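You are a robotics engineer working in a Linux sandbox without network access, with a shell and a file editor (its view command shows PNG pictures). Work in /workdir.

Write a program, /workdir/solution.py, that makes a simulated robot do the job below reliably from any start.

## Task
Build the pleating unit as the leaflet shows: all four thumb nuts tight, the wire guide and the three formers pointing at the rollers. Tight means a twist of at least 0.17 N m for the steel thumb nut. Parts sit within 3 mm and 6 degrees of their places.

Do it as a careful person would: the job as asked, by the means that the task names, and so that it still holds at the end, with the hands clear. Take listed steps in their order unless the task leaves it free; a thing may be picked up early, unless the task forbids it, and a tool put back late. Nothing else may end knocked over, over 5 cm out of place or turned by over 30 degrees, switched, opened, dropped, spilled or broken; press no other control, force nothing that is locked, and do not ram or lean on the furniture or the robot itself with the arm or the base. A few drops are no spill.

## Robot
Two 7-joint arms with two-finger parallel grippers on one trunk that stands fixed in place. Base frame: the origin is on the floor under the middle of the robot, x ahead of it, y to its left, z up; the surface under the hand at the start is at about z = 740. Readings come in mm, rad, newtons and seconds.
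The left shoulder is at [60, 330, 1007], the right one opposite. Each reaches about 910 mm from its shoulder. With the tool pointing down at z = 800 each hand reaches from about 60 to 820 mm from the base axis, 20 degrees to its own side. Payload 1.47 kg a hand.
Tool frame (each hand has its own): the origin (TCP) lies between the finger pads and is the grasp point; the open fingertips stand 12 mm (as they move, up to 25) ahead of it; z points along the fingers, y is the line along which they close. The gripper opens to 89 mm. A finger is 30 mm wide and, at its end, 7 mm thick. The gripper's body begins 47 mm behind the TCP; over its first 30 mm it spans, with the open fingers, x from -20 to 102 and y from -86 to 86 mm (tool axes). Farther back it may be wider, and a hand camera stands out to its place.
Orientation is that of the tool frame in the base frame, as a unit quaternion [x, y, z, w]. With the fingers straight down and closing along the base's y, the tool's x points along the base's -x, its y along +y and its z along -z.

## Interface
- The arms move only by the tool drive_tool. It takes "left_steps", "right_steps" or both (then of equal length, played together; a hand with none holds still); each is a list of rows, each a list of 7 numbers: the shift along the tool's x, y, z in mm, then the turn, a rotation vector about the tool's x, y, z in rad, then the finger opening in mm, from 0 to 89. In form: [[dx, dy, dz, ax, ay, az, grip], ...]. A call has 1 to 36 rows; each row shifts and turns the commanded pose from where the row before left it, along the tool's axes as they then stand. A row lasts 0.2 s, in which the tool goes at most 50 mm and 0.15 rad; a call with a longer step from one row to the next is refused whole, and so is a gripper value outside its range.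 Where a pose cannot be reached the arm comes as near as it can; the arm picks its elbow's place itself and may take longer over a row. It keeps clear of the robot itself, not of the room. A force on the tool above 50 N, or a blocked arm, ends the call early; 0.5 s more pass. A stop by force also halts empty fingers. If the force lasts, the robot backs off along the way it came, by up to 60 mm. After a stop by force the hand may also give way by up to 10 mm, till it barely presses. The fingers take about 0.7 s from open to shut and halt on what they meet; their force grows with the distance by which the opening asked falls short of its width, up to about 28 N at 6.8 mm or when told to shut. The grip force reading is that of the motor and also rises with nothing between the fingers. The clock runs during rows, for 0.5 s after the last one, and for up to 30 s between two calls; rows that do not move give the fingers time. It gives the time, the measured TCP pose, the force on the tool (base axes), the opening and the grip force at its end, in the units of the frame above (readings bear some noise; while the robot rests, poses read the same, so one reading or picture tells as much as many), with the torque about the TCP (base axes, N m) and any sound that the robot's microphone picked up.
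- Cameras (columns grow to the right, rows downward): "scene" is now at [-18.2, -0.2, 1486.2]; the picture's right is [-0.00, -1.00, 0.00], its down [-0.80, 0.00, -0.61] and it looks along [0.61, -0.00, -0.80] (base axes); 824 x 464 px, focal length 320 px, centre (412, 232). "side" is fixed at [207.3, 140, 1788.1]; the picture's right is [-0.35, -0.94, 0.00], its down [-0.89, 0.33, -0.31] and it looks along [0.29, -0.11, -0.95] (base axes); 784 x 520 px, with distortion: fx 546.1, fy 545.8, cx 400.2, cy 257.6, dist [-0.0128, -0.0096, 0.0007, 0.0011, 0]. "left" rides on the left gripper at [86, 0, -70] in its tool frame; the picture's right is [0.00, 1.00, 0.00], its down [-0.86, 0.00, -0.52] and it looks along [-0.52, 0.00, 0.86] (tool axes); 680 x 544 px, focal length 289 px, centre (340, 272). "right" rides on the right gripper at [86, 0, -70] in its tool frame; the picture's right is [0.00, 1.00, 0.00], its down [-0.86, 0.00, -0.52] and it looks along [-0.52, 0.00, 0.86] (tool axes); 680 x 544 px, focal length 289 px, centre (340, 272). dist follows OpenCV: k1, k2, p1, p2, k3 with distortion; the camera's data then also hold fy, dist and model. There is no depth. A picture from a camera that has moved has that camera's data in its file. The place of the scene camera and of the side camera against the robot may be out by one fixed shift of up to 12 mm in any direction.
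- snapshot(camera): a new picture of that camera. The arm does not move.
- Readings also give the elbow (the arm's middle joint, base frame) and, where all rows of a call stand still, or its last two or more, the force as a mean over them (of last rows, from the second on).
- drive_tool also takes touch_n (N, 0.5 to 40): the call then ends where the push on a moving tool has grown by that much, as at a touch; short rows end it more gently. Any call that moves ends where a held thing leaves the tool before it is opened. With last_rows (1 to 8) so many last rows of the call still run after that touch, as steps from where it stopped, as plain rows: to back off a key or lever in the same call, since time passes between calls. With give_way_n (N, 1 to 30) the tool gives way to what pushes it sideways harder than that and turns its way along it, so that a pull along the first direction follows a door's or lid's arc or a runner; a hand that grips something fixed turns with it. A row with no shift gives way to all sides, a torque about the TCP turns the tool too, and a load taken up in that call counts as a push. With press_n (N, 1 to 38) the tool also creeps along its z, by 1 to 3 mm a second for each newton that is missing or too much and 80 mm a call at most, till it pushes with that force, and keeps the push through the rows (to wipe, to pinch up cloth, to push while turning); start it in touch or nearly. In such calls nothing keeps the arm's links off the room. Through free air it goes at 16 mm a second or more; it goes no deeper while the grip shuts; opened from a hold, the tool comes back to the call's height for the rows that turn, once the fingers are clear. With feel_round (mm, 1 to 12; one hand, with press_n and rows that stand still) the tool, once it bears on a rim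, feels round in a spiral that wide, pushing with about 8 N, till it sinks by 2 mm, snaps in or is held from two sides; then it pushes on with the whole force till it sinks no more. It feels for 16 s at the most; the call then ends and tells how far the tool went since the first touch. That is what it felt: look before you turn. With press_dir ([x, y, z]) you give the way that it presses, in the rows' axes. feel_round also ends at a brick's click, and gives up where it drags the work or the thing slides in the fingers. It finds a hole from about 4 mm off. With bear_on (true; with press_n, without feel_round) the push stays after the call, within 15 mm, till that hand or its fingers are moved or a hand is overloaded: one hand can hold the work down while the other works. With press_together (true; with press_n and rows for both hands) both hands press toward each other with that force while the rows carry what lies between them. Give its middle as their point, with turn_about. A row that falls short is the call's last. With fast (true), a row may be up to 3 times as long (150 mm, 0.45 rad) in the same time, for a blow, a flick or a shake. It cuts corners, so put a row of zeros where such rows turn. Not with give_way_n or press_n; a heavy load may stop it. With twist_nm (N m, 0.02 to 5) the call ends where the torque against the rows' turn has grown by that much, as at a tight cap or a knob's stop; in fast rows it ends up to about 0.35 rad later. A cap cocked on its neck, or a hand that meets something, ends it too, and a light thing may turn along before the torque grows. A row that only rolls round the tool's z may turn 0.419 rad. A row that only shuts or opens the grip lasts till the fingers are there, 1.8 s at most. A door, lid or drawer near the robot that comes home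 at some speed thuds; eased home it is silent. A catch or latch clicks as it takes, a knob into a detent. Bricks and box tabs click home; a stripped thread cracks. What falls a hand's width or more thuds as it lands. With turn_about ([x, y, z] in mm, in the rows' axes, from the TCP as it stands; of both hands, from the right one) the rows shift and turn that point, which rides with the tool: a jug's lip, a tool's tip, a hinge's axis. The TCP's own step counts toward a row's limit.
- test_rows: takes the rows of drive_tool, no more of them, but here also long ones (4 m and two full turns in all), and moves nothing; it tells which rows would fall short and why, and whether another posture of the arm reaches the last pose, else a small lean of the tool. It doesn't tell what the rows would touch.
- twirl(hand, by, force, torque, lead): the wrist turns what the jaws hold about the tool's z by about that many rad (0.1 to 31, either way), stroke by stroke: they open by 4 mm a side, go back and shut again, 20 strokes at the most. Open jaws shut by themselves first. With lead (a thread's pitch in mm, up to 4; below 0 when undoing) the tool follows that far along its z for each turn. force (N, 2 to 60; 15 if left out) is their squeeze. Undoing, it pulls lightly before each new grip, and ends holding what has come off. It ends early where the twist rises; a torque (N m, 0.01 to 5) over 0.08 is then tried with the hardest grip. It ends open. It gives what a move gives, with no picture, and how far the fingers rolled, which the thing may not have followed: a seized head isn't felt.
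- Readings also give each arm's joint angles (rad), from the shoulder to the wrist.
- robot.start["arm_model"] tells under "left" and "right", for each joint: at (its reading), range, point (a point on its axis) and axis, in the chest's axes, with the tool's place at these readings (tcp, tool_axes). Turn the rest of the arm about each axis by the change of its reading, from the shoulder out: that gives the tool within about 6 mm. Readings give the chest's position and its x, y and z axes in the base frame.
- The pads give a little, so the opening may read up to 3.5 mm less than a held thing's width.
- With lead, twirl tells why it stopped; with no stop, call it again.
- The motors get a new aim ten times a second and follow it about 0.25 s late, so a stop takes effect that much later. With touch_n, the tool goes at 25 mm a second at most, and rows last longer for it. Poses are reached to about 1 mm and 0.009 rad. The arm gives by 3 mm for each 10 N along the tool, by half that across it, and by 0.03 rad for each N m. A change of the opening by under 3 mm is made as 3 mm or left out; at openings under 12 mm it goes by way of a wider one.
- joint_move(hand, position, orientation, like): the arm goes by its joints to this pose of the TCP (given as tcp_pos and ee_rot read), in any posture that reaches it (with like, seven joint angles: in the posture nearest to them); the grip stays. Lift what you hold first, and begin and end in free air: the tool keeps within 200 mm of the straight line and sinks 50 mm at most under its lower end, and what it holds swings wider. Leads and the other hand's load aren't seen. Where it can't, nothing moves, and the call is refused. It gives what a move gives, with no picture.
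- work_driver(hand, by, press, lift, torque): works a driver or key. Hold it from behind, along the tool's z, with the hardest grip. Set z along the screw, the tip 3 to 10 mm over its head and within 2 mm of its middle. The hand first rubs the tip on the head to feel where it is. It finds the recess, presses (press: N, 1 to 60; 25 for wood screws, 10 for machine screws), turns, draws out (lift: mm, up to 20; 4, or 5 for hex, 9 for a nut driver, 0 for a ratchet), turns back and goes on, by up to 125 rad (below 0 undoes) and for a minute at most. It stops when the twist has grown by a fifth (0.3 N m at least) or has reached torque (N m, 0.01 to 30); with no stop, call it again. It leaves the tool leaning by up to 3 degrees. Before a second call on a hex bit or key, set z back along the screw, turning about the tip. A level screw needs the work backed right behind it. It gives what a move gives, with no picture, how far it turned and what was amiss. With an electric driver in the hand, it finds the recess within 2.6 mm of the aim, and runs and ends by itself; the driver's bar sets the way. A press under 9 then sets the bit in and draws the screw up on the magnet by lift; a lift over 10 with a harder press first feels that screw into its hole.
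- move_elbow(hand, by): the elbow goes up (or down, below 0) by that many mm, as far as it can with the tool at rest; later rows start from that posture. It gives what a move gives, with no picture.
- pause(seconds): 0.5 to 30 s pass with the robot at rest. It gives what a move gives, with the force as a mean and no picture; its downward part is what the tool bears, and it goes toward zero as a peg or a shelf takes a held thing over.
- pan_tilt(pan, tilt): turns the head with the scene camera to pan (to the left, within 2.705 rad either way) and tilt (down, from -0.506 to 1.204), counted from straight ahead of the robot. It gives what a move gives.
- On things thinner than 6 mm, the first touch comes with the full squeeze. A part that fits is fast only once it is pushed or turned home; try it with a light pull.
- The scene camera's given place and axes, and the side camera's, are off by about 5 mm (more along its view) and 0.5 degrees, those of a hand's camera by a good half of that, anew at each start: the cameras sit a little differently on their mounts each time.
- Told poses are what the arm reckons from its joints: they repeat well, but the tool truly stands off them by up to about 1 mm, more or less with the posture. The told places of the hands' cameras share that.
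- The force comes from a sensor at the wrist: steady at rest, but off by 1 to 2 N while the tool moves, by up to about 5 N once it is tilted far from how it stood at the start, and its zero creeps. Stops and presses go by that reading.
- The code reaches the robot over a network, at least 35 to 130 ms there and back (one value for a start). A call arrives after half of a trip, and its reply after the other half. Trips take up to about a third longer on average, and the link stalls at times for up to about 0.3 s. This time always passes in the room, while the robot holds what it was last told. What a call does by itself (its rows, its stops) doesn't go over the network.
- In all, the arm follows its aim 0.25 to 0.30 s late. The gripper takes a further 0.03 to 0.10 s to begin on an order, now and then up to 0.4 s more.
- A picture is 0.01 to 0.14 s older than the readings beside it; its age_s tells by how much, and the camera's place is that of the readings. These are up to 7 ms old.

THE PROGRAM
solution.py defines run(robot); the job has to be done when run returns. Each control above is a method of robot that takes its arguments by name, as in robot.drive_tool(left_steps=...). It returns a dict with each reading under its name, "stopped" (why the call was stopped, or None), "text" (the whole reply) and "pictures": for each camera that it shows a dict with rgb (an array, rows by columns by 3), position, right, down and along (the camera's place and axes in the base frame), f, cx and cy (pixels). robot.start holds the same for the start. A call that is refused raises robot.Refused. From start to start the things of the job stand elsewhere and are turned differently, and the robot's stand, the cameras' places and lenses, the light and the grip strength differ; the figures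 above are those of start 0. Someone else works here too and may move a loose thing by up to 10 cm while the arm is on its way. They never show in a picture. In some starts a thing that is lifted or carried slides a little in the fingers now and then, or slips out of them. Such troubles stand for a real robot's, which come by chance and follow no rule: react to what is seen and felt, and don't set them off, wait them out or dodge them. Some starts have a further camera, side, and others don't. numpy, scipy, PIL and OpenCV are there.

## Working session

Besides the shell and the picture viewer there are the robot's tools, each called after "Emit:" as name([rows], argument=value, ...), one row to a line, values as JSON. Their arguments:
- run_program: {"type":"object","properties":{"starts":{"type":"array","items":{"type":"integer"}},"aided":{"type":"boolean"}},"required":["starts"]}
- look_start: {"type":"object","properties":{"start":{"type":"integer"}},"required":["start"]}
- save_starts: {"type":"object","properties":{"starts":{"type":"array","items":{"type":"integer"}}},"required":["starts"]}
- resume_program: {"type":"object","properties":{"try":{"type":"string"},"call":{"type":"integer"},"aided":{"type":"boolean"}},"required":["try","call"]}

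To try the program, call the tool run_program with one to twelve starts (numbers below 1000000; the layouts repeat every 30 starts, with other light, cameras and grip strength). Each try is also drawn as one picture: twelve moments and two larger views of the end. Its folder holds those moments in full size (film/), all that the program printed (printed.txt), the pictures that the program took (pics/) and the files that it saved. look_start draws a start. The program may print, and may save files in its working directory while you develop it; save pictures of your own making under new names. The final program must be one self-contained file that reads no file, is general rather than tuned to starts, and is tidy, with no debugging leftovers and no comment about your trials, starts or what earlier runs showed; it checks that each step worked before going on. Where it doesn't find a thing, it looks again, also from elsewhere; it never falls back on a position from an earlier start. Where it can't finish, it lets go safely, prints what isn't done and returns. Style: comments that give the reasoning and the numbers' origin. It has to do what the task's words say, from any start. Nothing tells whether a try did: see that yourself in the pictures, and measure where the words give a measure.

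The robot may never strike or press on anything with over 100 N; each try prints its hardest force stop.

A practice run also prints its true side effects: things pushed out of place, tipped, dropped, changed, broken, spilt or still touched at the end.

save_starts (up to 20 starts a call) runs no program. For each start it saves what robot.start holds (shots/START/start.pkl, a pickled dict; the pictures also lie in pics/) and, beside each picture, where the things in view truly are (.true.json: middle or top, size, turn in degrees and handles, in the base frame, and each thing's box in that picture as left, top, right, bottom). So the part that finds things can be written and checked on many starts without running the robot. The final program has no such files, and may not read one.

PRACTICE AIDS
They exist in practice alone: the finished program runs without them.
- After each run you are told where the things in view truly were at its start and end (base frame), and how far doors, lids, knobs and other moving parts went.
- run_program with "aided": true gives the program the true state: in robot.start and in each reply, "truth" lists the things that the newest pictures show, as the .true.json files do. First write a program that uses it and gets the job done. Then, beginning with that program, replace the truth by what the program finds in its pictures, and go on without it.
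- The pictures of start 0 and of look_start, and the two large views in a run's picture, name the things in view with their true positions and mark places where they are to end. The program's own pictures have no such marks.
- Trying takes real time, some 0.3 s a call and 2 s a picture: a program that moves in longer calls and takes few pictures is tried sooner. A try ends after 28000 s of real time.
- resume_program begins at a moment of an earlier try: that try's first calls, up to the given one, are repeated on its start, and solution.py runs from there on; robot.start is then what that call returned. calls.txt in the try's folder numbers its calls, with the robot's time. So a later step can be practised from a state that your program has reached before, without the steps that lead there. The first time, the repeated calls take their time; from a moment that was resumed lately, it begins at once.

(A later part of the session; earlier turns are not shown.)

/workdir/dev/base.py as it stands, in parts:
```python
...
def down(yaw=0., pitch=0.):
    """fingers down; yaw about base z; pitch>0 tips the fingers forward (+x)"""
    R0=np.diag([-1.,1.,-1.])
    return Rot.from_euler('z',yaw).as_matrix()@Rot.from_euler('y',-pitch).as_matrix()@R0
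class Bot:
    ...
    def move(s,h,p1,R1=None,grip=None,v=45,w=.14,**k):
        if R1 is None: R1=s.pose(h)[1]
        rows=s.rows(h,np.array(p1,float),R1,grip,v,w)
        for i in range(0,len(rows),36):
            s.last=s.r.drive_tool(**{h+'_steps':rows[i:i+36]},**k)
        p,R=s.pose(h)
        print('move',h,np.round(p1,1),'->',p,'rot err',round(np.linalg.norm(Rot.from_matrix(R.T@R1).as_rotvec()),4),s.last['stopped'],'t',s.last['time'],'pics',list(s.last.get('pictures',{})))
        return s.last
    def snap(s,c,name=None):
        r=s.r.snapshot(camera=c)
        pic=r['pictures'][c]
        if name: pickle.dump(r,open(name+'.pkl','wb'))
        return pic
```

View /workdir/tmp/a.png

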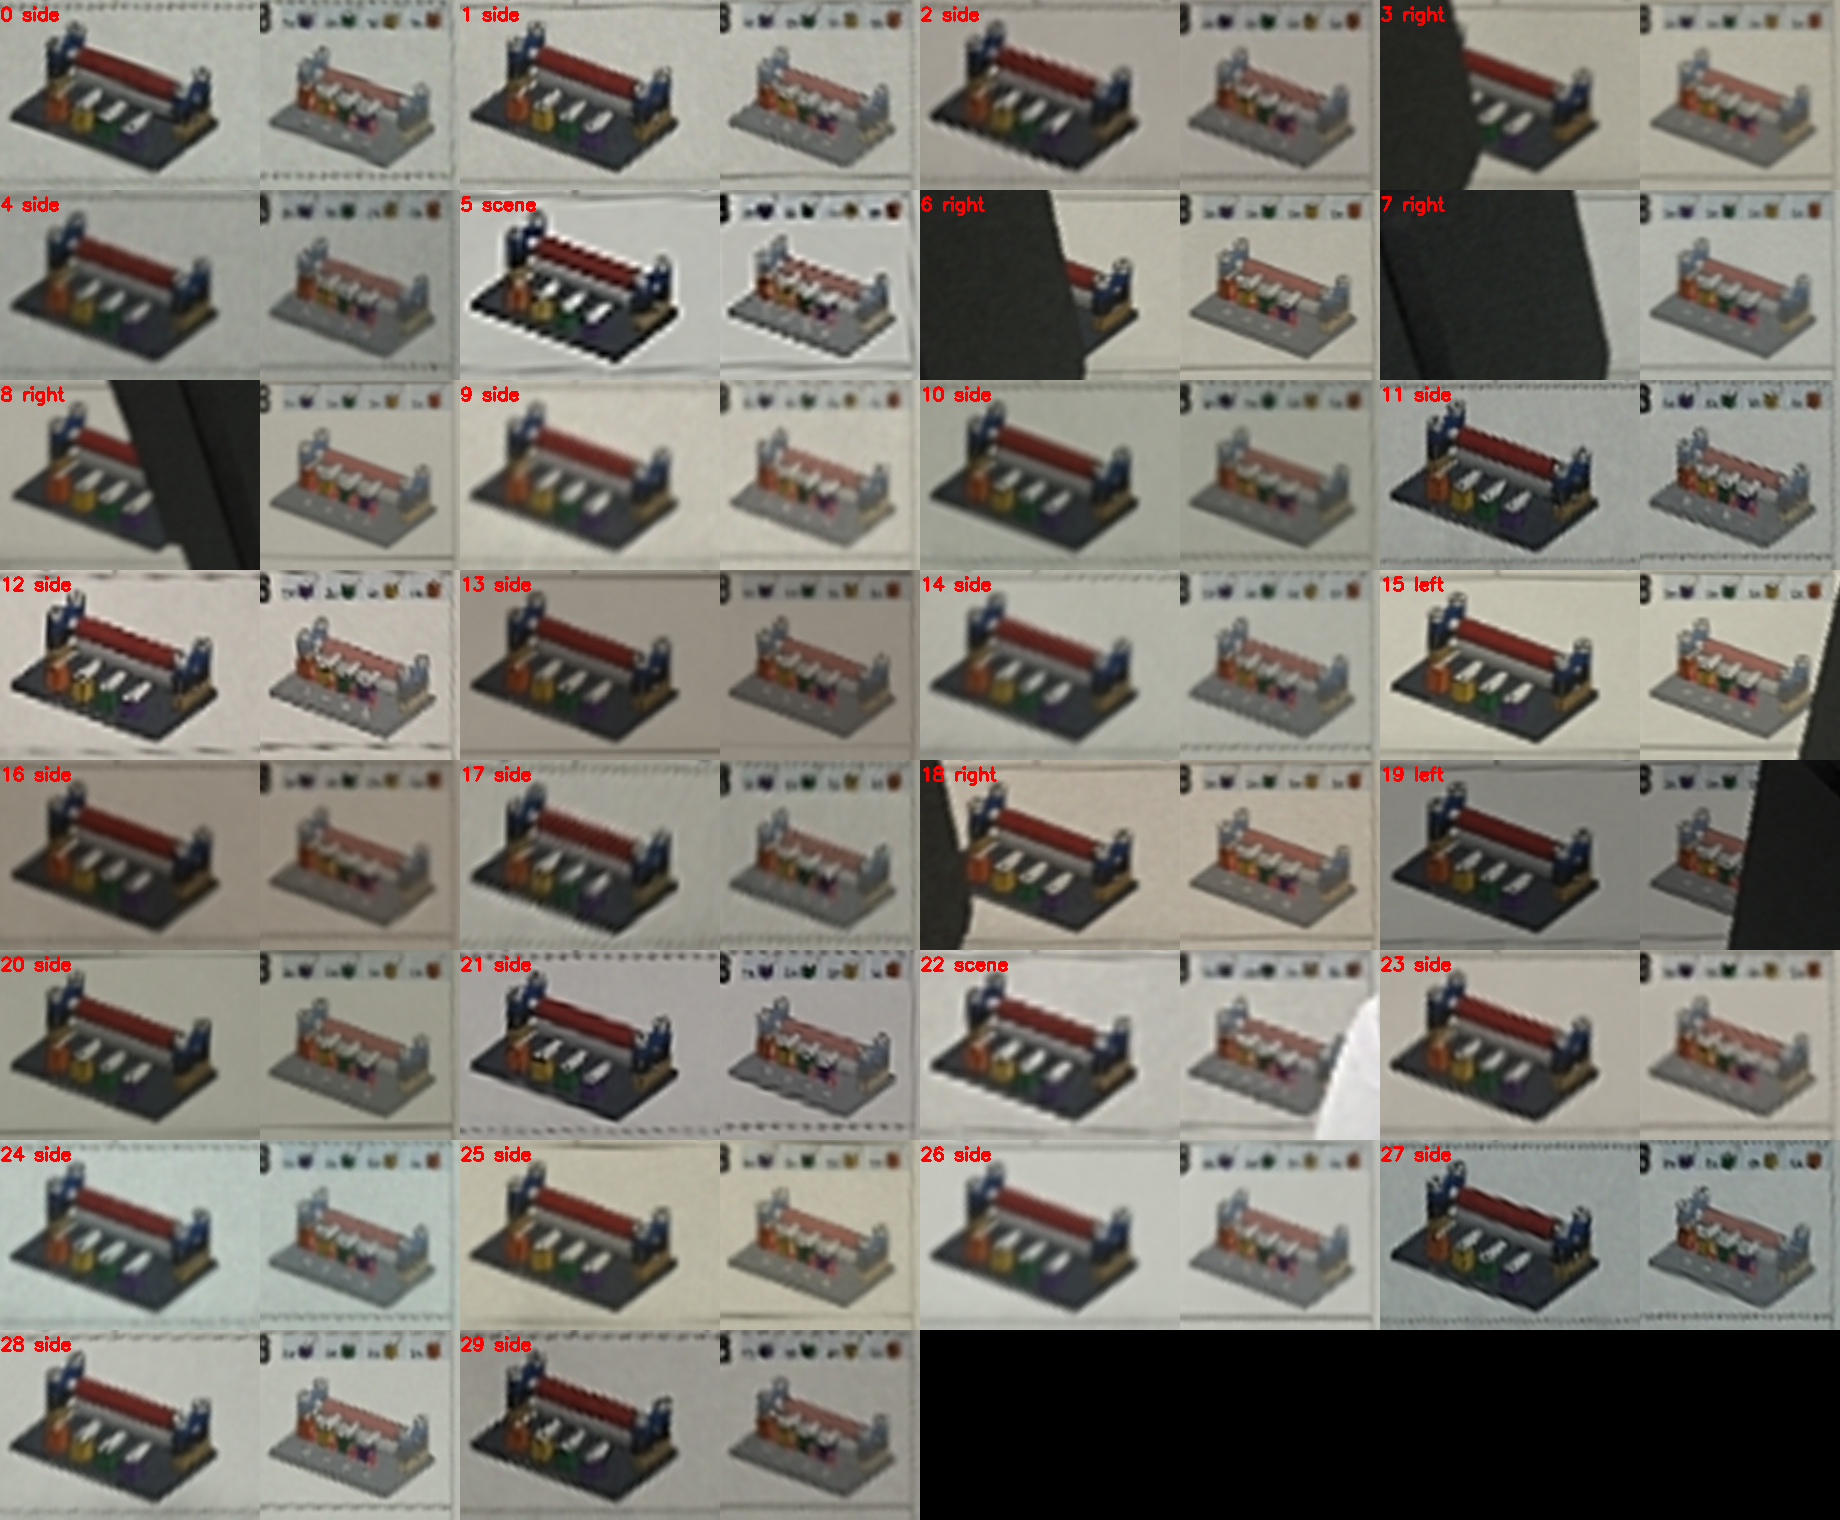

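```bash
cd /workdir; python3 - <<'E'
s=open('dev/base.py').read()
s=s.replace("""        if name: pickle.dump(r,open(name+'.pkl','wb'))
""","""        if name: pickle.dump(dict(pic=pic,cam=c,truth=r.get('truth'),state={k:v for k,v in s.last.items() if k not in('pictures','truth')}),open(name+'.pkl','wb'))
""")
open('dev/base.py','w').write(s)
E
cat dev/base.py > solution.py; cat >> solution.py <<'E'
def run(robot):
    b=Bot(robot)
    np.set_printoptions(suppress=True,precision=3,linewidth=200)
    b.move('left',[400,450,1050],down())
    b.move('right',[500,0,950],down())
    def still(h):
        b.last=robot.drive_tool(**{h+'_steps':[[0,0,0,0,0,0,b.grip[h]]]*2})
        print('still',b.last[h+'_tcp_pos'],b.last[h+'_ee_rot'],b.last[h+'_wrist_force'],b.last[h+'_torque'])
    for i in range(3): still('right')
    for i in range(4): b.move('right',[500,0,950],down())
    for i in range(10):
        b.last=robot.drive_tool(right_steps=[[0.2,0,0,0,0,0,89]]); print(b.last['right_tcp_pos'],b.last['right_ee_rot'])
    for i in range(5):
        b.last=robot.drive_tool(right_steps=[[-0.4,0.4,0,0,0,0.002,89]]); print(b.last['right_tcp_pos'],b.last['right_ee_rot'])
    r=robot.test_rows(right_steps=[[-400,0,0,0,0,0,89]]); print(r)
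    r=robot.test_rows(right_steps=[[0,0,0,0,0,-1.5,89]]); print(r)
    r=robot.test_rows(right_steps=[[0,0,0,0,0,3.,89]]); print(r)
    b.move('right',[380,-250,900],down())
    for g in (89,60,40,32,24,16,0):
        b.move('right',[380,-250,900],down(),grip=g); still('right'); print(b.last['right_opening'],b.last['right_gripper_force'])
        b.snap('right',f'g{g}')
    b.grip['right']=89
    k=0
    for (x,y,z,yaw) in [(590,45,950,0),(620,-55,880,0),(550,45,830,0),(550,45,850,-1.57),(600,0,950,-1.57),(620,-55,880,-1.57),(560,20,950,-3.1),(600,-55,880,-3.1),(520,45,850,-3.1),(560,-20,900,-4.6)]:
        b.move('right',[x,y,z],down(yaw)); still('right'); print(b.last['right_joint angles'],b.last["right joints allow a turn about the tool's z of"])
        b.snap('right',f'r{k}');k+=1
    b.move('right',[450,-200,900],down(-2.4))
    b.move('right',[400,-400,1000],down(0))
    k=0
    for (x,y,z,yaw) in [(590,45,950,0),(620,150,880,0),(550,45,830,0),(550,45,850,1.57),(600,60,950,1.57),(620,150,880,1.57),(560,60,950,3.1),(600,150,880,3.1),(520,45,850,3.1),(630,400,920,3.1),(630,400,920,1.57),(630,300,850,1.57),(660,500,850,0),(660,300,850,0),(630,400,900,0)]:
        b.move('left',[x,y,z],down(yaw)); still('left'); print(b.last['left_joint angles'],b.last["left joints allow a turn about the tool's z of"])
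        b.snap('left',f'l{k}');k+=1
E
```

```text
(no output)
```

Emit:
run_program(starts=[21], aided=true)

```text
start 21: the program ran to its end; ended at 132 s after 126 calls; force stops 0; side effects: none; picture: runs/005_start21/film.png
truly, at the start (base frame, mm): gold saddle middle [834.0, 395.0, 751.0], turned 136.0 degrees; gold saddle middle [429.0, 36.0, 751.0], turned 147.0 degrees; bare metal roller middle [600.0, 402.0, 764.0], turned -101.0 degrees; black saddle middle [464.0, 159.0, 756.0], turned -123.0 degrees; black saddle middle [488.0, -141.0, 756.0], turned 112.0 degrees; red rubber roller middle [667.0, 389.0, 764.0], turned -101.0 degrees; blue saddle middle [472.0, 267.0, 748.0], turned 179.0 degrees; blue saddle middle [750.0, 65.0, 748.0], turned 12.0 degrees; orange wire guide middle [681.0, -212.0, 761.0], turned 7.0 degrees; yellow pleat former middle [753.0, -112.0, 758.0], turned 14.0 degrees; green pleat former middle [756.0, -316.0, 756.0], turned -168.0 degrees; purple pleat former middle [678.0, -144.0, 755.0], turned -102.0 degrees; steel thumb nut middle [564.0, -127.0, 747.0], turned -78.0 degrees; steel thumb nut middle [463.0, -85.0, 747.0], turned 14.0 degrees; steel thumb nut middle [468.0, -214.0, 747.0], turned 160.0 degrees; steel thumb nut middle [511.0, -368.0, 747.0], turned 94.0 degrees
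truly, at the end (base frame, mm): gold saddle middle [834.0, 395.0, 751.0], turned 136.0 degrees; gold saddle middle [429.0, 36.0, 751.0], turned 147.0 degrees; bare metal roller middle [600.0, 402.0, 764.0], turned -101.0 degrees; black saddle middle [464.0, 159.0, 756.0], turned -123.0 degrees; black saddle middle [488.0, -141.0, 756.0], turned 112.0 degrees; red rubber roller middle [667.0, 389.0, 764.0], turned -101.0 degrees; blue saddle middle [472.0, 267.0, 748.0], turned 179.0 degrees; blue saddle middle [750.0, 65.0, 748.0], turned 12.0 degrees; orange wire guide middle [681.0, -212.0, 761.0], turned 7.0 degrees; yellow pleat former middle [753.0, -112.0, 758.0], turned 14.0 degrees; green pleat former middle [756.0, -316.0, 756.0], turned -168.0 degrees; purple pleat former middle [678.0, -144.0, 755.0], turned -102.0 degrees; steel thumb nut middle [564.0, -127.0, 747.0], turned -78.0 degrees; steel thumb nut middle [463.0, -85.0, 747.0], turned 14.0 degrees; steel thumb nut middle [468.0, -214.0, 747.0], turned 160.0 degrees; steel thumb nut middle [511.0, -368.0, 747.0], turned 94.0 degrees
] [0.01, -0.02, -0.01]
[1.108, 0.649, -0.911, 1.438, 0.52, 1.307, -1.405] [1.745, -4.712]
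move left [620 150 880] -> [620.2 149.9 880.6] rot err 0.0035 None t 98.1 pics []
still [620.0, 149.6, 880.7] [-0.706, 0.708, 0.002, -0.001] [0.0, 0.0, 0.0] [0.0, 0.0, 0.0]
[1.004, 0.672, -0.894, 1.621, 0.565, 1.129, -1.607] [1.571, -4.887]
move left [560  60 950] -> [559.8  60.2 950.1] rot err 0.0072 None t 101.9 pics []
still [559.9, 60.3, 949.8] [1.0, -0.022, 0.003, -0.002] [0.0, 0.0, 0.0] [0.0, -0.01, 0.0]
[1.421, 0.709, -1.253, 1.614, 0.686, 1.328, 0.023] [3.316, -3.142]
move left [600 150 880] -> [600.  148.7 880.3] rot err 0.0047 None t 104.8 pics []
still [600.2, 150.0, 879.3] [1.0, -0.021, -0.002, -0.001] [-0.2, 0.1, -0.1] [-0.01, -0.03, 0.0]
[1.213, 0.782, -1.162, 1.698, 0.766, 1.197, -0.194] [3.142, -3.491]
move left [520  45 850] -> [520.2  44.3 850.4] rot err 0.0026 None t 108.1 pics []
still [520.3, 44.4, 850.4] [1.0, -0.019, -0.001, 0.0] [-0.1, 0.0, -0.1] [0.0, -0.03, 0.0]
[1.524, 0.752, -1.169, 1.857, 0.789, 1.093, 0.005] [3.491, -3.142]
move left [630 400 920] -> [630.6 400.3 918.9] rot err 0.0037 None t 111.5 pics []
still [630.2, 400.4, 919.3] [1.0, -0.023, 0.002, 0.0] [0.0, 0.1, -0.1] [-0.01, 0.0, 0.0]
[0.757, 0.728, -1.18, 1.634, 0.703, 1.264, -0.602] [2.793, -3.84]
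move left [630 400 920] -> [629.6 400.7 920.3] rot err 0.0045 None t 115.3 pics []
still [629.7, 400.6, 920.5] [-0.707, 0.707, 0.0, -0.002] [-0.1, 0.0, 0.1] [0.0, -0.01, 0.0]
[0.597, 0.562, -0.906, 1.646, 0.473, 1.173, -1.995] [1.222, -5.411]
move left [630 300 850] -> [630.7 300.6 850.8] rot err 0.0058 None t 118.2 pics []
still [630.8, 299.5, 849.5] [0.707, -0.707, -0.001, 0.002] [-0.1, 0.1, -0.1] [-0.01, -0.02, 0.0]
[0.749, 0.641, -0.843, 1.74, 0.553, 1.019, -1.869] [1.396, -5.236]
move left [660 500 850] -> [660.5 498.4 850.6] rot err 0.0028 None t 123.7 pics []
still [659.5, 500.3, 850.4] [-0.001, 1.0, 0.0, 0.001] [0.0, -0.1, -0.1] [0.02, 0.0, 0.0]
[-0.871, 0.817, 0.838, 1.466, -0.637, 1.143, -3.063] [0.0, -6.283]
move left [660 300 850] -> [660.  300.7 850.1] rot err 0.0028 None t 127.8 pics []
still [659.6, 299.7, 850.3] [-0.001, 1.0, 0.0, 0.001] [0.0, 0.0, -0.1] [0.01, 0.0, 0.0]
[-0.607, 0.75, 0.866, 1.593, -0.625, 1.093, -2.719] [0.524, -6.283]
move left [630 400 900] -> [630.2 398.4 899.8] rot err 0.0066 None t 130.8 pics []
still [630.7, 400.5, 899.5] [0.002, 1.0, 0.001, 0.0] [0.1, -0.2, -0.1] [0.03, 0.0, 0.0]
[-0.88, 0.62, 0.956, 1.67, -0.55, 1.145, -2.922] [0.349, -6.283]
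```

```bash
cd /workdir; head -105 runs/005_start21/printed.txt | cut -c1-600; python3 - <<'E'
import pickle,glob,numpy as np
from scipy.spatial.transform import Rotation as Rot
np.set_printoptions(suppress=True,precision=2,linewidth=200)
for f in sorted(glob.glob('runs/005_start21/[lr]*.pkl')):
    d=pickle.load(open(f,'rb'));h=d['cam'];p=d['pic'];s=d['state']
    R=Rot.from_quat(s[h+'_ee_rot']).as_matrix()
    o=R.T@(p['position']-s[h+'_tcp_pos'])
    print(f,o,R@(o-[86,0,-70]),(R.T@p['along'])*100,(R.T@p['right'])*100)
E
```

```text
move left [ 400  450 1050] -> [ 400.4  449.2 1050. ] rot err 0.0 None t 2.4 pics []
move right [500   0 950] -> [500.9  -0.3 949.5] rot err 0.0045 None t 3.9 pics []
still [500.3, -0.1, 949.5] [-0.001, 1.0, 0.0, 0.0] [-0.1, -0.1, -0.2] [0.01, -0.02, 0.0]
still [500.3, -0.1, 949.5] [-0.001, 1.0, 0.0, 0.0] [-0.2, -0.1, -0.3] [0.02, -0.03, 0.0]
still [500.2, -0.1, 949.5] [-0.001, 1.0, 0.0, 0.0] [-0.3, 0.0, -0.4] [-0.01, -0.04, -0.01]
move right [500   0 950] -> [500.3  -0.2 950.6] rot err 0.002 None t 7.6 pics []
move right [500   0 950] -> [499.3  -0.1 949.7] rot err 0.008 None t 8.4 pics []
move right [500   0 950] -> [500.3   0.8 949.7] rot err 0.002 None t 9.2 pics []
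move right [500   0 950] -> [500.4  -0.2 950.8] rot err 0.0 None t 9.9 pics []
[500.4, -0.1, 950.7] [-0.001, 1.0, 0.0, 0.0]
[499.4, 0.1, 950.6] [-0.001, 1.0, 0.0, 0.0]
[499.4, -0.1, 950.6] [0.0, 1.0, 0.0, 0.0]
[499.4, -0.1, 950.6] [-0.001, 1.0, 0.0, 0.0]
[499.4, -0.1, 950.6] [-0.001, 1.0, 0.0, 0.0]
[499.4, -0.1, 950.6] [0.0, 1.0, 0.0, 0.0]
[498.5, -0.1, 950.5] [0.0, 1.0, 0.0, 0.0]
[498.4, -0.1, 950.6] [0.0, 1.0, 0.0, 0.0]
[498.4, -0.1, 950.6] [-0.001, 1.0, 0.0, 0.0]
[498.4, -0.1, 950.6] [0.0, 1.0, 0.0, 0.0]
[498.4, -0.1, 950.6] [0.0, 1.0, 0.0, 0.0]
[498.4, -0.1, 950.6] [0.0, 1.0, 0.0, 0.0]
[499.2, 0.8, 950.6] [0.004, 1.0, 0.0, 0.0]
[499.6, 0.8, 950.6] [0.004, 1.0, 0.0, 0.0]
[500.0, 1.8, 950.6] [0.004, 1.0, 0.0, 0.0]
{'stopped': None, 'text': 'right hand would fall short: row 1 (row 1: the arm is stretched; short by 227.0 mm and 0.0 rad; no clear posture reaches the last pose from here)', 'right hand would fall short': 'row 1 (row 1: the arm is stretched; short by 227.0 mm and 0.0 rad; no clear posture reaches the last pose from here)', 'truth': [{'name': 'gold saddle', 'centre': [834.0, 395.0, 751.0], 'size': [16.0, 72.0, 22.0], 'yaw': 136.0, 'tilt': 0, 'foot_top_z': [740.0, 762.0]}, {'name': 'gold saddle', 'centre': [429.0, 36.0, 751.0], 'size': [16.0, 72.0, 22.0], 'yaw': 147.0, 'tilt': 0, 'foot_top_z': 
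{'stopped': None, 'text': 'right hand would fall short: row 1 (row 1: joint 7 at its end (1 is at the shoulder); short by 0.0 mm and 0.192 rad; another posture of the arm reaches the last pose)', 'right hand would fall short': 'row 1 (row 1: joint 7 at its end (1 is at the shoulder); short by 0.0 mm and 0.192 rad; another posture of the arm reaches the last pose)', 'truth': [{'name': 'gold saddle', 'centre': [834.0, 395.0, 751.0], 'size': [16.0, 72.0, 22.0], 'yaw': 136.0, 'tilt': 0, 'foot_top_z': [740.0, 762.0]}, {'name': 'gold saddle', 'centre': [429.0, 36.0, 751.0], 'size': [16.0, 72.0, 22.0
{'stopped': None, 'text': 'every row is in reach', 'every row is in reach': '', 'truth': [{'name': 'gold saddle', 'centre': [834.0, 395.0, 751.0], 'size': [16.0, 72.0, 22.0], 'yaw': 136.0, 'tilt': 0, 'foot_top_z': [740.0, 762.0]}, {'name': 'gold saddle', 'centre': [429.0, 36.0, 751.0], 'size': [16.0, 72.0, 22.0], 'yaw': 147.0, 'tilt': 0, 'foot_top_z': [740.0, 762.0]}, {'name': 'bare metal roller', 'centre': [600.0, 402.0, 764.0], 'size': [248.0, 32.0, 32.0], 'yaw': -101.0, 'tilt': 0, 'foot_top_z': [748.0, 780.0]}, {'name': 'black saddle', 'centre': [464.0, 159.0, 756.0], 'size': [16.0, 72.0, 3
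move right [ 380 -250  900] -> [ 380.  -250.2  899.7] rot err 0.0063 None t 23.6 pics []
move right [ 380 -250  900] -> [ 379.7 -250.3  900.7] rot err 0.0028 None t 24.4 pics []
still [379.7, -250.2, 900.6] [-0.001, 1.0, 0.0, -0.001] [-0.1, -0.3, 0.0] [0.04, -0.01, 0.0]
88.9 0.0
move right [ 380 -250  900] -> [ 380.2 -249.8  900. ] rot err 0.0028 None t 26.7 pics []
still [380.2, -249.8, 900.0] [-0.001, 1.0, 0.0, -0.001] [-0.1, -0.1, -0.2] [0.01, -0.02, -0.01]
59.8 0.0
move right [ 380 -250  900] -> [ 380.2 -249.8  900. ] rot err 0.0028 None t 29.0 pics []
still [380.2, -249.8, 900.0] [-0.001, 1.0, 0.0, -0.001] [-0.1, -0.1, -0.2] [0.02, -0.01, -0.01]
39.9 0.0
move right [ 380 -250  900] -> [ 380.2 -249.9  900. ] rot err 0.0082 None t 31.3 pics []
still [380.2, -249.9, 900.0] [0.004, 1.0, 0.0, -0.001] [0.2, -0.2, 0.3] [0.03, 0.03, -0.01]
31.8 0.0
move right [ 380 -250  900] -> [ 380.2 -249.8  900. ] rot err 0.0028 None t 33.6 pics []
still [380.2, -249.9, 900.0] [-0.001, 1.0, 0.0, -0.001] [-0.1, -0.3, 0.0] [0.04, -0.01, -0.01]
24.1 0.0
move right [ 380 -250  900] -> [ 380.1 -249.8  900. ] rot err 0.0082 None t 35.9 pics []
still [380.1, -249.8, 900.0] [-0.001, 1.0, 0.0, 0.004] [-0.1, -0.1, -0.1] [0.01, 0.0, -0.01]
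16.1 0.0
move right [ 380 -250  900] -> [ 379.2 -249.9  900.1] rot err 0.0028 None t 38.2 pics []
still [379.2, -249.9, 900.1] [-0.001, 1.0, 0.0, -0.001] [0.0, 0.0, -0.2] [0.01, 0.0, 0.0]
0.0 22.6
move right [590  45 950] -> [590.9  44.6 949. ] rot err 0.0028 None t 41.9 pics []
still [591.7, 43.5, 949.4] [0.001, 1.0, 0.002, -0.001] [0.3, -0.1, -0.3] [0.02, 0.05, 0.0]
[1.042, 0.785, -0.749, 1.129, 0.513, 1.403, -2.772] [5.934, -0.349]
move right [620 -55 880] -> [619.8 -55.2 880. ] rot err 0.0045 None t 44.4 pics []
still [619.8, -55.0, 880.3] [0.0, 1.0, -0.002, -0.002] [-0.2, 0.1, 0.1] [-0.03, -0.03, 0.0]
[0.995, 0.747, -0.766, 1.428, 0.532, 1.185, -2.983] [6.283, -0.175]
move right [550  45 830] -> [550.2  44.8 830.2] rot err 0.006 None t 47.3 pics []
still [550.3, 44.8, 830.2] [-0.002, 1.0, 0.001, 0.002] [-0.1, 0.0, -0.1] [0.0, -0.01, -0.01]
[1.21, 0.785, -0.747, 1.527, 0.583, 1.058, -2.826] [6.109, -1.047]
move right [550  45 850] -> [549.9  44.9 850. ] rot err 0.0097 None t 52.1 pics []
still [550.1, 44.9, 850.7] [0.709, 0.705, 0.0, 0.0] [-0.1, -0.4, 0.1] [0.05, -0.02, -0.01]
[1.347, 0.89, -1.005, 1.484, 0.78, 1.203, -1.34] [4.538, -1.92]
move right [600   0 950] -> [600.1   0.1 950.3] rot err 0.0045 None t 54.4 pics []
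still [600.1, 0.2, 950.4] [0.706, 0.708, -0.001, -0.002] [0.0, -0.4, -0.3] [0.06, 0.01, 0.0]
[1.162, 0.843, -1.051, 1.229, 0.714, 1.447, -1.379] [4.538, -1.745]
move right [620 -55 880] -> [619.7 -55.2 880.2] rot err 0.0029 None t 56.6 pics []
still [619.6, -55.3, 879.8] [0.707, 0.707, 0.001, 0.001] [0.0, 0.2, -0.2] [-0.02, -0.01, 0.0]
[1.14, 0.878, -1.033, 1.421, 0.761, 1.271, -1.524] [4.712, -1.745]
move right [560  20 950] -> [560.1  20.3 949.8] rot err 0.0059 None t 60.7 pics []
still [560.5, 19.8, 949.6] [1.0, 0.019, -0.002, 0.0] [0.1, 0.4, -0.1] [-0.05, 0.01, 0.0]
[1.391, 0.925, -1.312, 1.358, 0.885, 1.501, 0.108] [2.967, -3.491]
move right [600 -55 880] -> [600.4 -54.3 880.4] rot err 0.004 None t 62.8 pics []
still [600.4, -54.7, 880.7] [1.0, 0.02, 0.003, 0.001] [0.4, 0.2, -0.1] [-0.02, 0.05, 0.0]
[1.297, 0.984, -1.262, 1.501, 0.946, 1.349, -0.082] [3.142, -3.316]
move right [520  45 850] -> [519.2  45.  849.1] rot err 0.0037 None t 65.1 pics []
still [519.6, 44.6, 849.6] [1.0, 0.022, -0.001, 0.0] [-0.1, -0.1, -0.7] [0.02, -0.02, 0.0]
[1.548, 1.0, -1.248, 1.595, 0.981, 1.288, 0.093] [2.967, -3.491]
move right [560 -20 900] -> [560.  -19.2 900.5] rot err 0.0073 None t 69.0 pics []
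still [560.0, -19.5, 900.0] [0.747, -0.664, 0.002, -0.001] [-0.1, -0.1, -0.2] [0.03, -0.01, 0.0]
[1.477, 1.08, -1.463, 1.555, 1.075, 1.478, 1.424] [1.571, -4.887]
move right [ 450 -200  900] -> [ 448.6 -199.6  899.9] rot err 0.0079 None t 73.8 pics []
move right [ 400 -400 1000] -> [ 406.2 -378.3  991. ] rot err 0.2426 None t 77.8 pics []
move left [590  45 950] -> [589.6  47.2 950.9] rot err 0.0 None t 81.3 pics []
still [589.5, 46.2, 949.8] [0.0, 1.0, 0.0, 0.0] [-0.1, 0.1, 0.0] [-0.02, -0.01, 0.0]
[1.145, 0.637, -0.911, 1.452, 0.511, 1.3, -2.948] [0.175, -6.283]
move left [620 150 880] -> [619.8 149.7 880. ] rot err 0.0 None t 85.1 pics []
still [619.8, 149.7, 880.1] [0.0, 1.0, 0.0, 0.0] [0.0, 0.1, 0.0] [-0.01, -0.01, 0.0]
[0.822, 0.564, -0.632, 1.642, 0.37, 1.058, -3.061] [0.0, -6.283]
move left [550  45 830] -> [551.6  46.1 830.2] rot err 0.0 None t 89.0 pics []
still [550.4, 45.0, 830.3] [0.0, 1.0, 0.0, 0.0] [-0.1, 0.0, 0.0] [0.0, -0.02, 0.0]
[1.025, 0.557, -0.574, 1.792, 0.375, 0.902, -2.859] [0.349, -6.283]
move left [550  45 850] -> [550.2  45.1 849.6] rot err 0.0054 None t 93.7 pics []
still [550.3, 45.1, 849.7] [-0.706, 0.708, -0.002, 0.0] [-0.2, 0.2, -0.1] [-0.03, -0.03, 0.0]
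[1.248, 0.63, -0.866, 1.77, 0.562, 1.004, -1.408] [1.92, -4.712]
move left [600  60 950] -> [599.8  59.9 949.4] rot err 0.0041 None t 95.9 pics []
still [599.9, 60.4, 949.3] [0.709, -0.705, 0.0, 0.001] [-0.1, -0.1, -0.1] [0.01, -0.02, -0.01]
[1.108, 0.649, -0.911, 1.438, 0.52, 1.307, -1.405] [1.745, -4.712]
move left [620 150 880] -> [620.2 149.9 880.6] rot err 0.0035 None t 98.1 pics []
still [620.0, 149.6, 880.7] [-0.706, 0.708, 0.002, -0.001] [0.0, 0.0, 0.0] [0.0, 0.0, 0.0]
[1.004, 0.672, -0.894, 1.621, 0.565, 1.129, -1.607] [1.571, -4.887]
move left [560  60 950] -> [559.8  60.2 950.1] rot err 0.0072 None t 101.9 pics []
still [559.9, 60.3, 949.8] [1.0, -0.022, 0.003, -0.002] [0.0, 0.0, 0.0] [0.0, -0.01, 0.0]
[1.421, 0.709, -1.253, 1.614, 0.686, 1.328, 0.023] [3.316, -3.142]
move left [600 150 880] -> [600.  148.7 880.3] rot err 0.0047 None t 104.8 pics []
still [600.2, 150.0, 879.3] [1.0, -0.021, -0.002, -0.001] [-0.2, 0.1, -0.1] [-0.01, -0.03, 0.0]
[1.213, 0.782, -1.162, 1.698, 0.766, 1.197, -0.194] [3.142, -3.491]
runs/005_start21/l0.pkl [ 85.9  -0.8 -70.6] [ 0.1 -0.8  0.6] [-51.77  -0.13  85.55] [  0.04 100.     0.17]
runs/005_start21/l1.pkl [ 85.8  -0.9 -70.8] [ 0.2 -0.9  0.8] [-51.8   -0.14  85.54] [  0.03 100.     0.18]
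runs/005_start21/l10.pkl [ 86.8   -0.6  -70.46] [ 0.6  -0.8   0.46] [-51.65  -0.07  85.62] [  0.06 100.     0.12]
runs/005_start21/l11.pkl [ 86.8   -0.3  -71.08] [ 0.3  -0.8   1.08] [-51.52  -0.19  85.71] [  0.08 100.     0.27]
runs/005_start21/l12.pkl [ 85.96  -0.63 -70.57] [ 0.04 -0.63  0.57] [-51.82  -0.16  85.52] [ -0.07 100.     0.14]
runs/005_start21/l13.pkl [ 85.56  -0.43 -70.57] [ 0.44 -0.43  0.57] [-51.81  -0.15  85.53] [ -0.11 100.     0.1 ]
runs/005_start21/l14.pkl [ 85.6  -0.7 -70.7] [ 0.4 -0.7  0.7] [-51.76  -0.15  85.56] [ -0.03 100.     0.16]
runs/005_start21/l2.pkl [ 85.6  -0.7 -70.6] [ 0.4 -0.7  0.6] [-51.8   -0.14  85.53] [  0.02 100.     0.18]
runs/005_start21/l3.pkl [ 86.8   -0.45 -70.75] [ 0.44 -0.8   0.76] [-51.55  -0.06  85.69] [  0.02 100.     0.09]
runs/005_start21/l4.pkl [ 86.9   -0.21 -70.48] [ 0.21 -0.9   0.48] [-51.59  -0.19  85.67] [ -0.13 100.     0.14]
runs/005_start21/l5.pkl [ 86.9   -0.35 -70.82] [ 0.35 -0.9   0.82] [-51.67  -0.2   85.62] [ -0.01 100.     0.23]
runs/005_start21/l6.pkl [ 86.84   0.61 -70.89] [ 0.81 -0.65  0.89] [-51.67   0.21  85.61] [ -0.   100.    -0.24]
runs/005_start21/l7.pkl [ 86.52   0.52 -70.95] [ 0.5  -0.54  0.95] [-51.6    0.23  85.66] [  0.08 100.    -0.23]
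runs/005_start21/l8.pkl [ 86.64   0.61 -70.67] [ 0.62 -0.63  0.67] [-51.63   0.1   85.63] [ -0.1  100.    -0.19]
runs/005_start21/l9.pkl [ 86.7    0.52 -70.75] [ 0.67 -0.55  0.76] [-51.64   0.19  85.63] [  0.07 100.    -0.18]
runs/005_start21/r0.pkl [ 87.14  -0.7  -68.83] [-1.14 -0.69 -1.17] [-51.79  -0.2   85.54] [  0.06 100.     0.27]
runs/005_start21/r1.pkl [ 87.08  -0.88 -69.15] [-1.08 -0.88 -0.84] [-51.79   0.01  85.54] [  0.03 100.    -0.01]
runs/005_start21/r2.pkl [ 87.23  -0.81 -69.05] [-1.22 -0.82 -0.95] [-51.79  -0.22  85.56] [ -0.12 100.     0.18]
runs/005_start21/r3.pkl [ 85.7   -0.78 -69.1 ] [-0.79 -0.3  -0.9 ] [-51.81   0.02  85.54] [  0.02 100.    -0.02]
runs/005_start21/r4.pkl [ 85.4   -0.75 -68.78] [-0.75 -0.6  -1.22] [-51.84   0.05  85.52] [ -0.18 100.    -0.16]
runs/005_start21/r5.pkl [ 85.4  -0.9 -69. ] [-0.9 -0.6 -1. ] [-51.89   0.05  85.48] [  0.06 100.    -0.02]
runs/005_start21/r6.pkl [ 85.06   0.64 -68.94] [-0.92 -0.67 -1.06] [-51.54   0.16  85.7 ] [  0.03 100.    -0.16]
runs/005_start21/r7.pkl [ 85.56   0.75 -68.89] [-0.41 -0.77 -1.11] [-51.65   0.13  85.62] [  0.05 100.    -0.12]
runs/005_start21/r8.pkl [ 85.21   0.85 -69.17] [-0.76 -0.89 -0.83] [-51.6    0.16  85.66] [ -0.01 100.    -0.18]
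runs/005_start21/r9.pkl [ 86.86   0.99 -69.06] [-0.88 -0.97 -0.94] [-51.59  -0.13  85.67] [-0.14 99.99  0.07]
```

```bash
cd /workdir; cat > tmp/pk.py <<'E'
import cv2, sys, numpy as np, pickle
out,cols,sc,rot=sys.argv[1],int(sys.argv[2]),float(sys.argv[3]),int(sys.argv[4])
ims=[]
for f in sys.argv[5:]:
    im=pickle.load(open(f,'rb'))['pic']['rgb'][:,:,::-1].copy()
    if rot: im=im[::-1,::-1].copy()
    im=cv2.resize(im,None,fx=sc,fy=sc,interpolation=cv2.INTER_CUBIC if sc>1 else cv2.INTER_AREA)
    cv2.putText(im,f.split('/')[-1],(5,20),0,0.6,(0,0,255),2); ims.append(im)
while len(ims)%cols: ims.append(np.zeros_like(ims[0]))
cv2.imwrite(out,np.vstack([np.hstack(ims[i:i+cols]) for i in range(0,len(ims),cols)]))
E
P=runs/005_start21; python3 tmp/pk.py tmp/a.png 2 1.4 0 $P/r1.pkl $P/r2.pkl $P/r5.pkl $P/r7.pkl;  python3 tmp/pk.py tmp/b.png 2 1.4 0 $P/l9.pkl $P/l11.pkl $P/l12.pkl $P/l13.pkl; python3 tmp/pk.py tmp/c.png 3 1 0 $P/g89.pkl $P/g60.pkl $P/g40.pkl $P/g24.pkl $P/g16.pkl $P/g0.pkl
```

```text
(no output)
```

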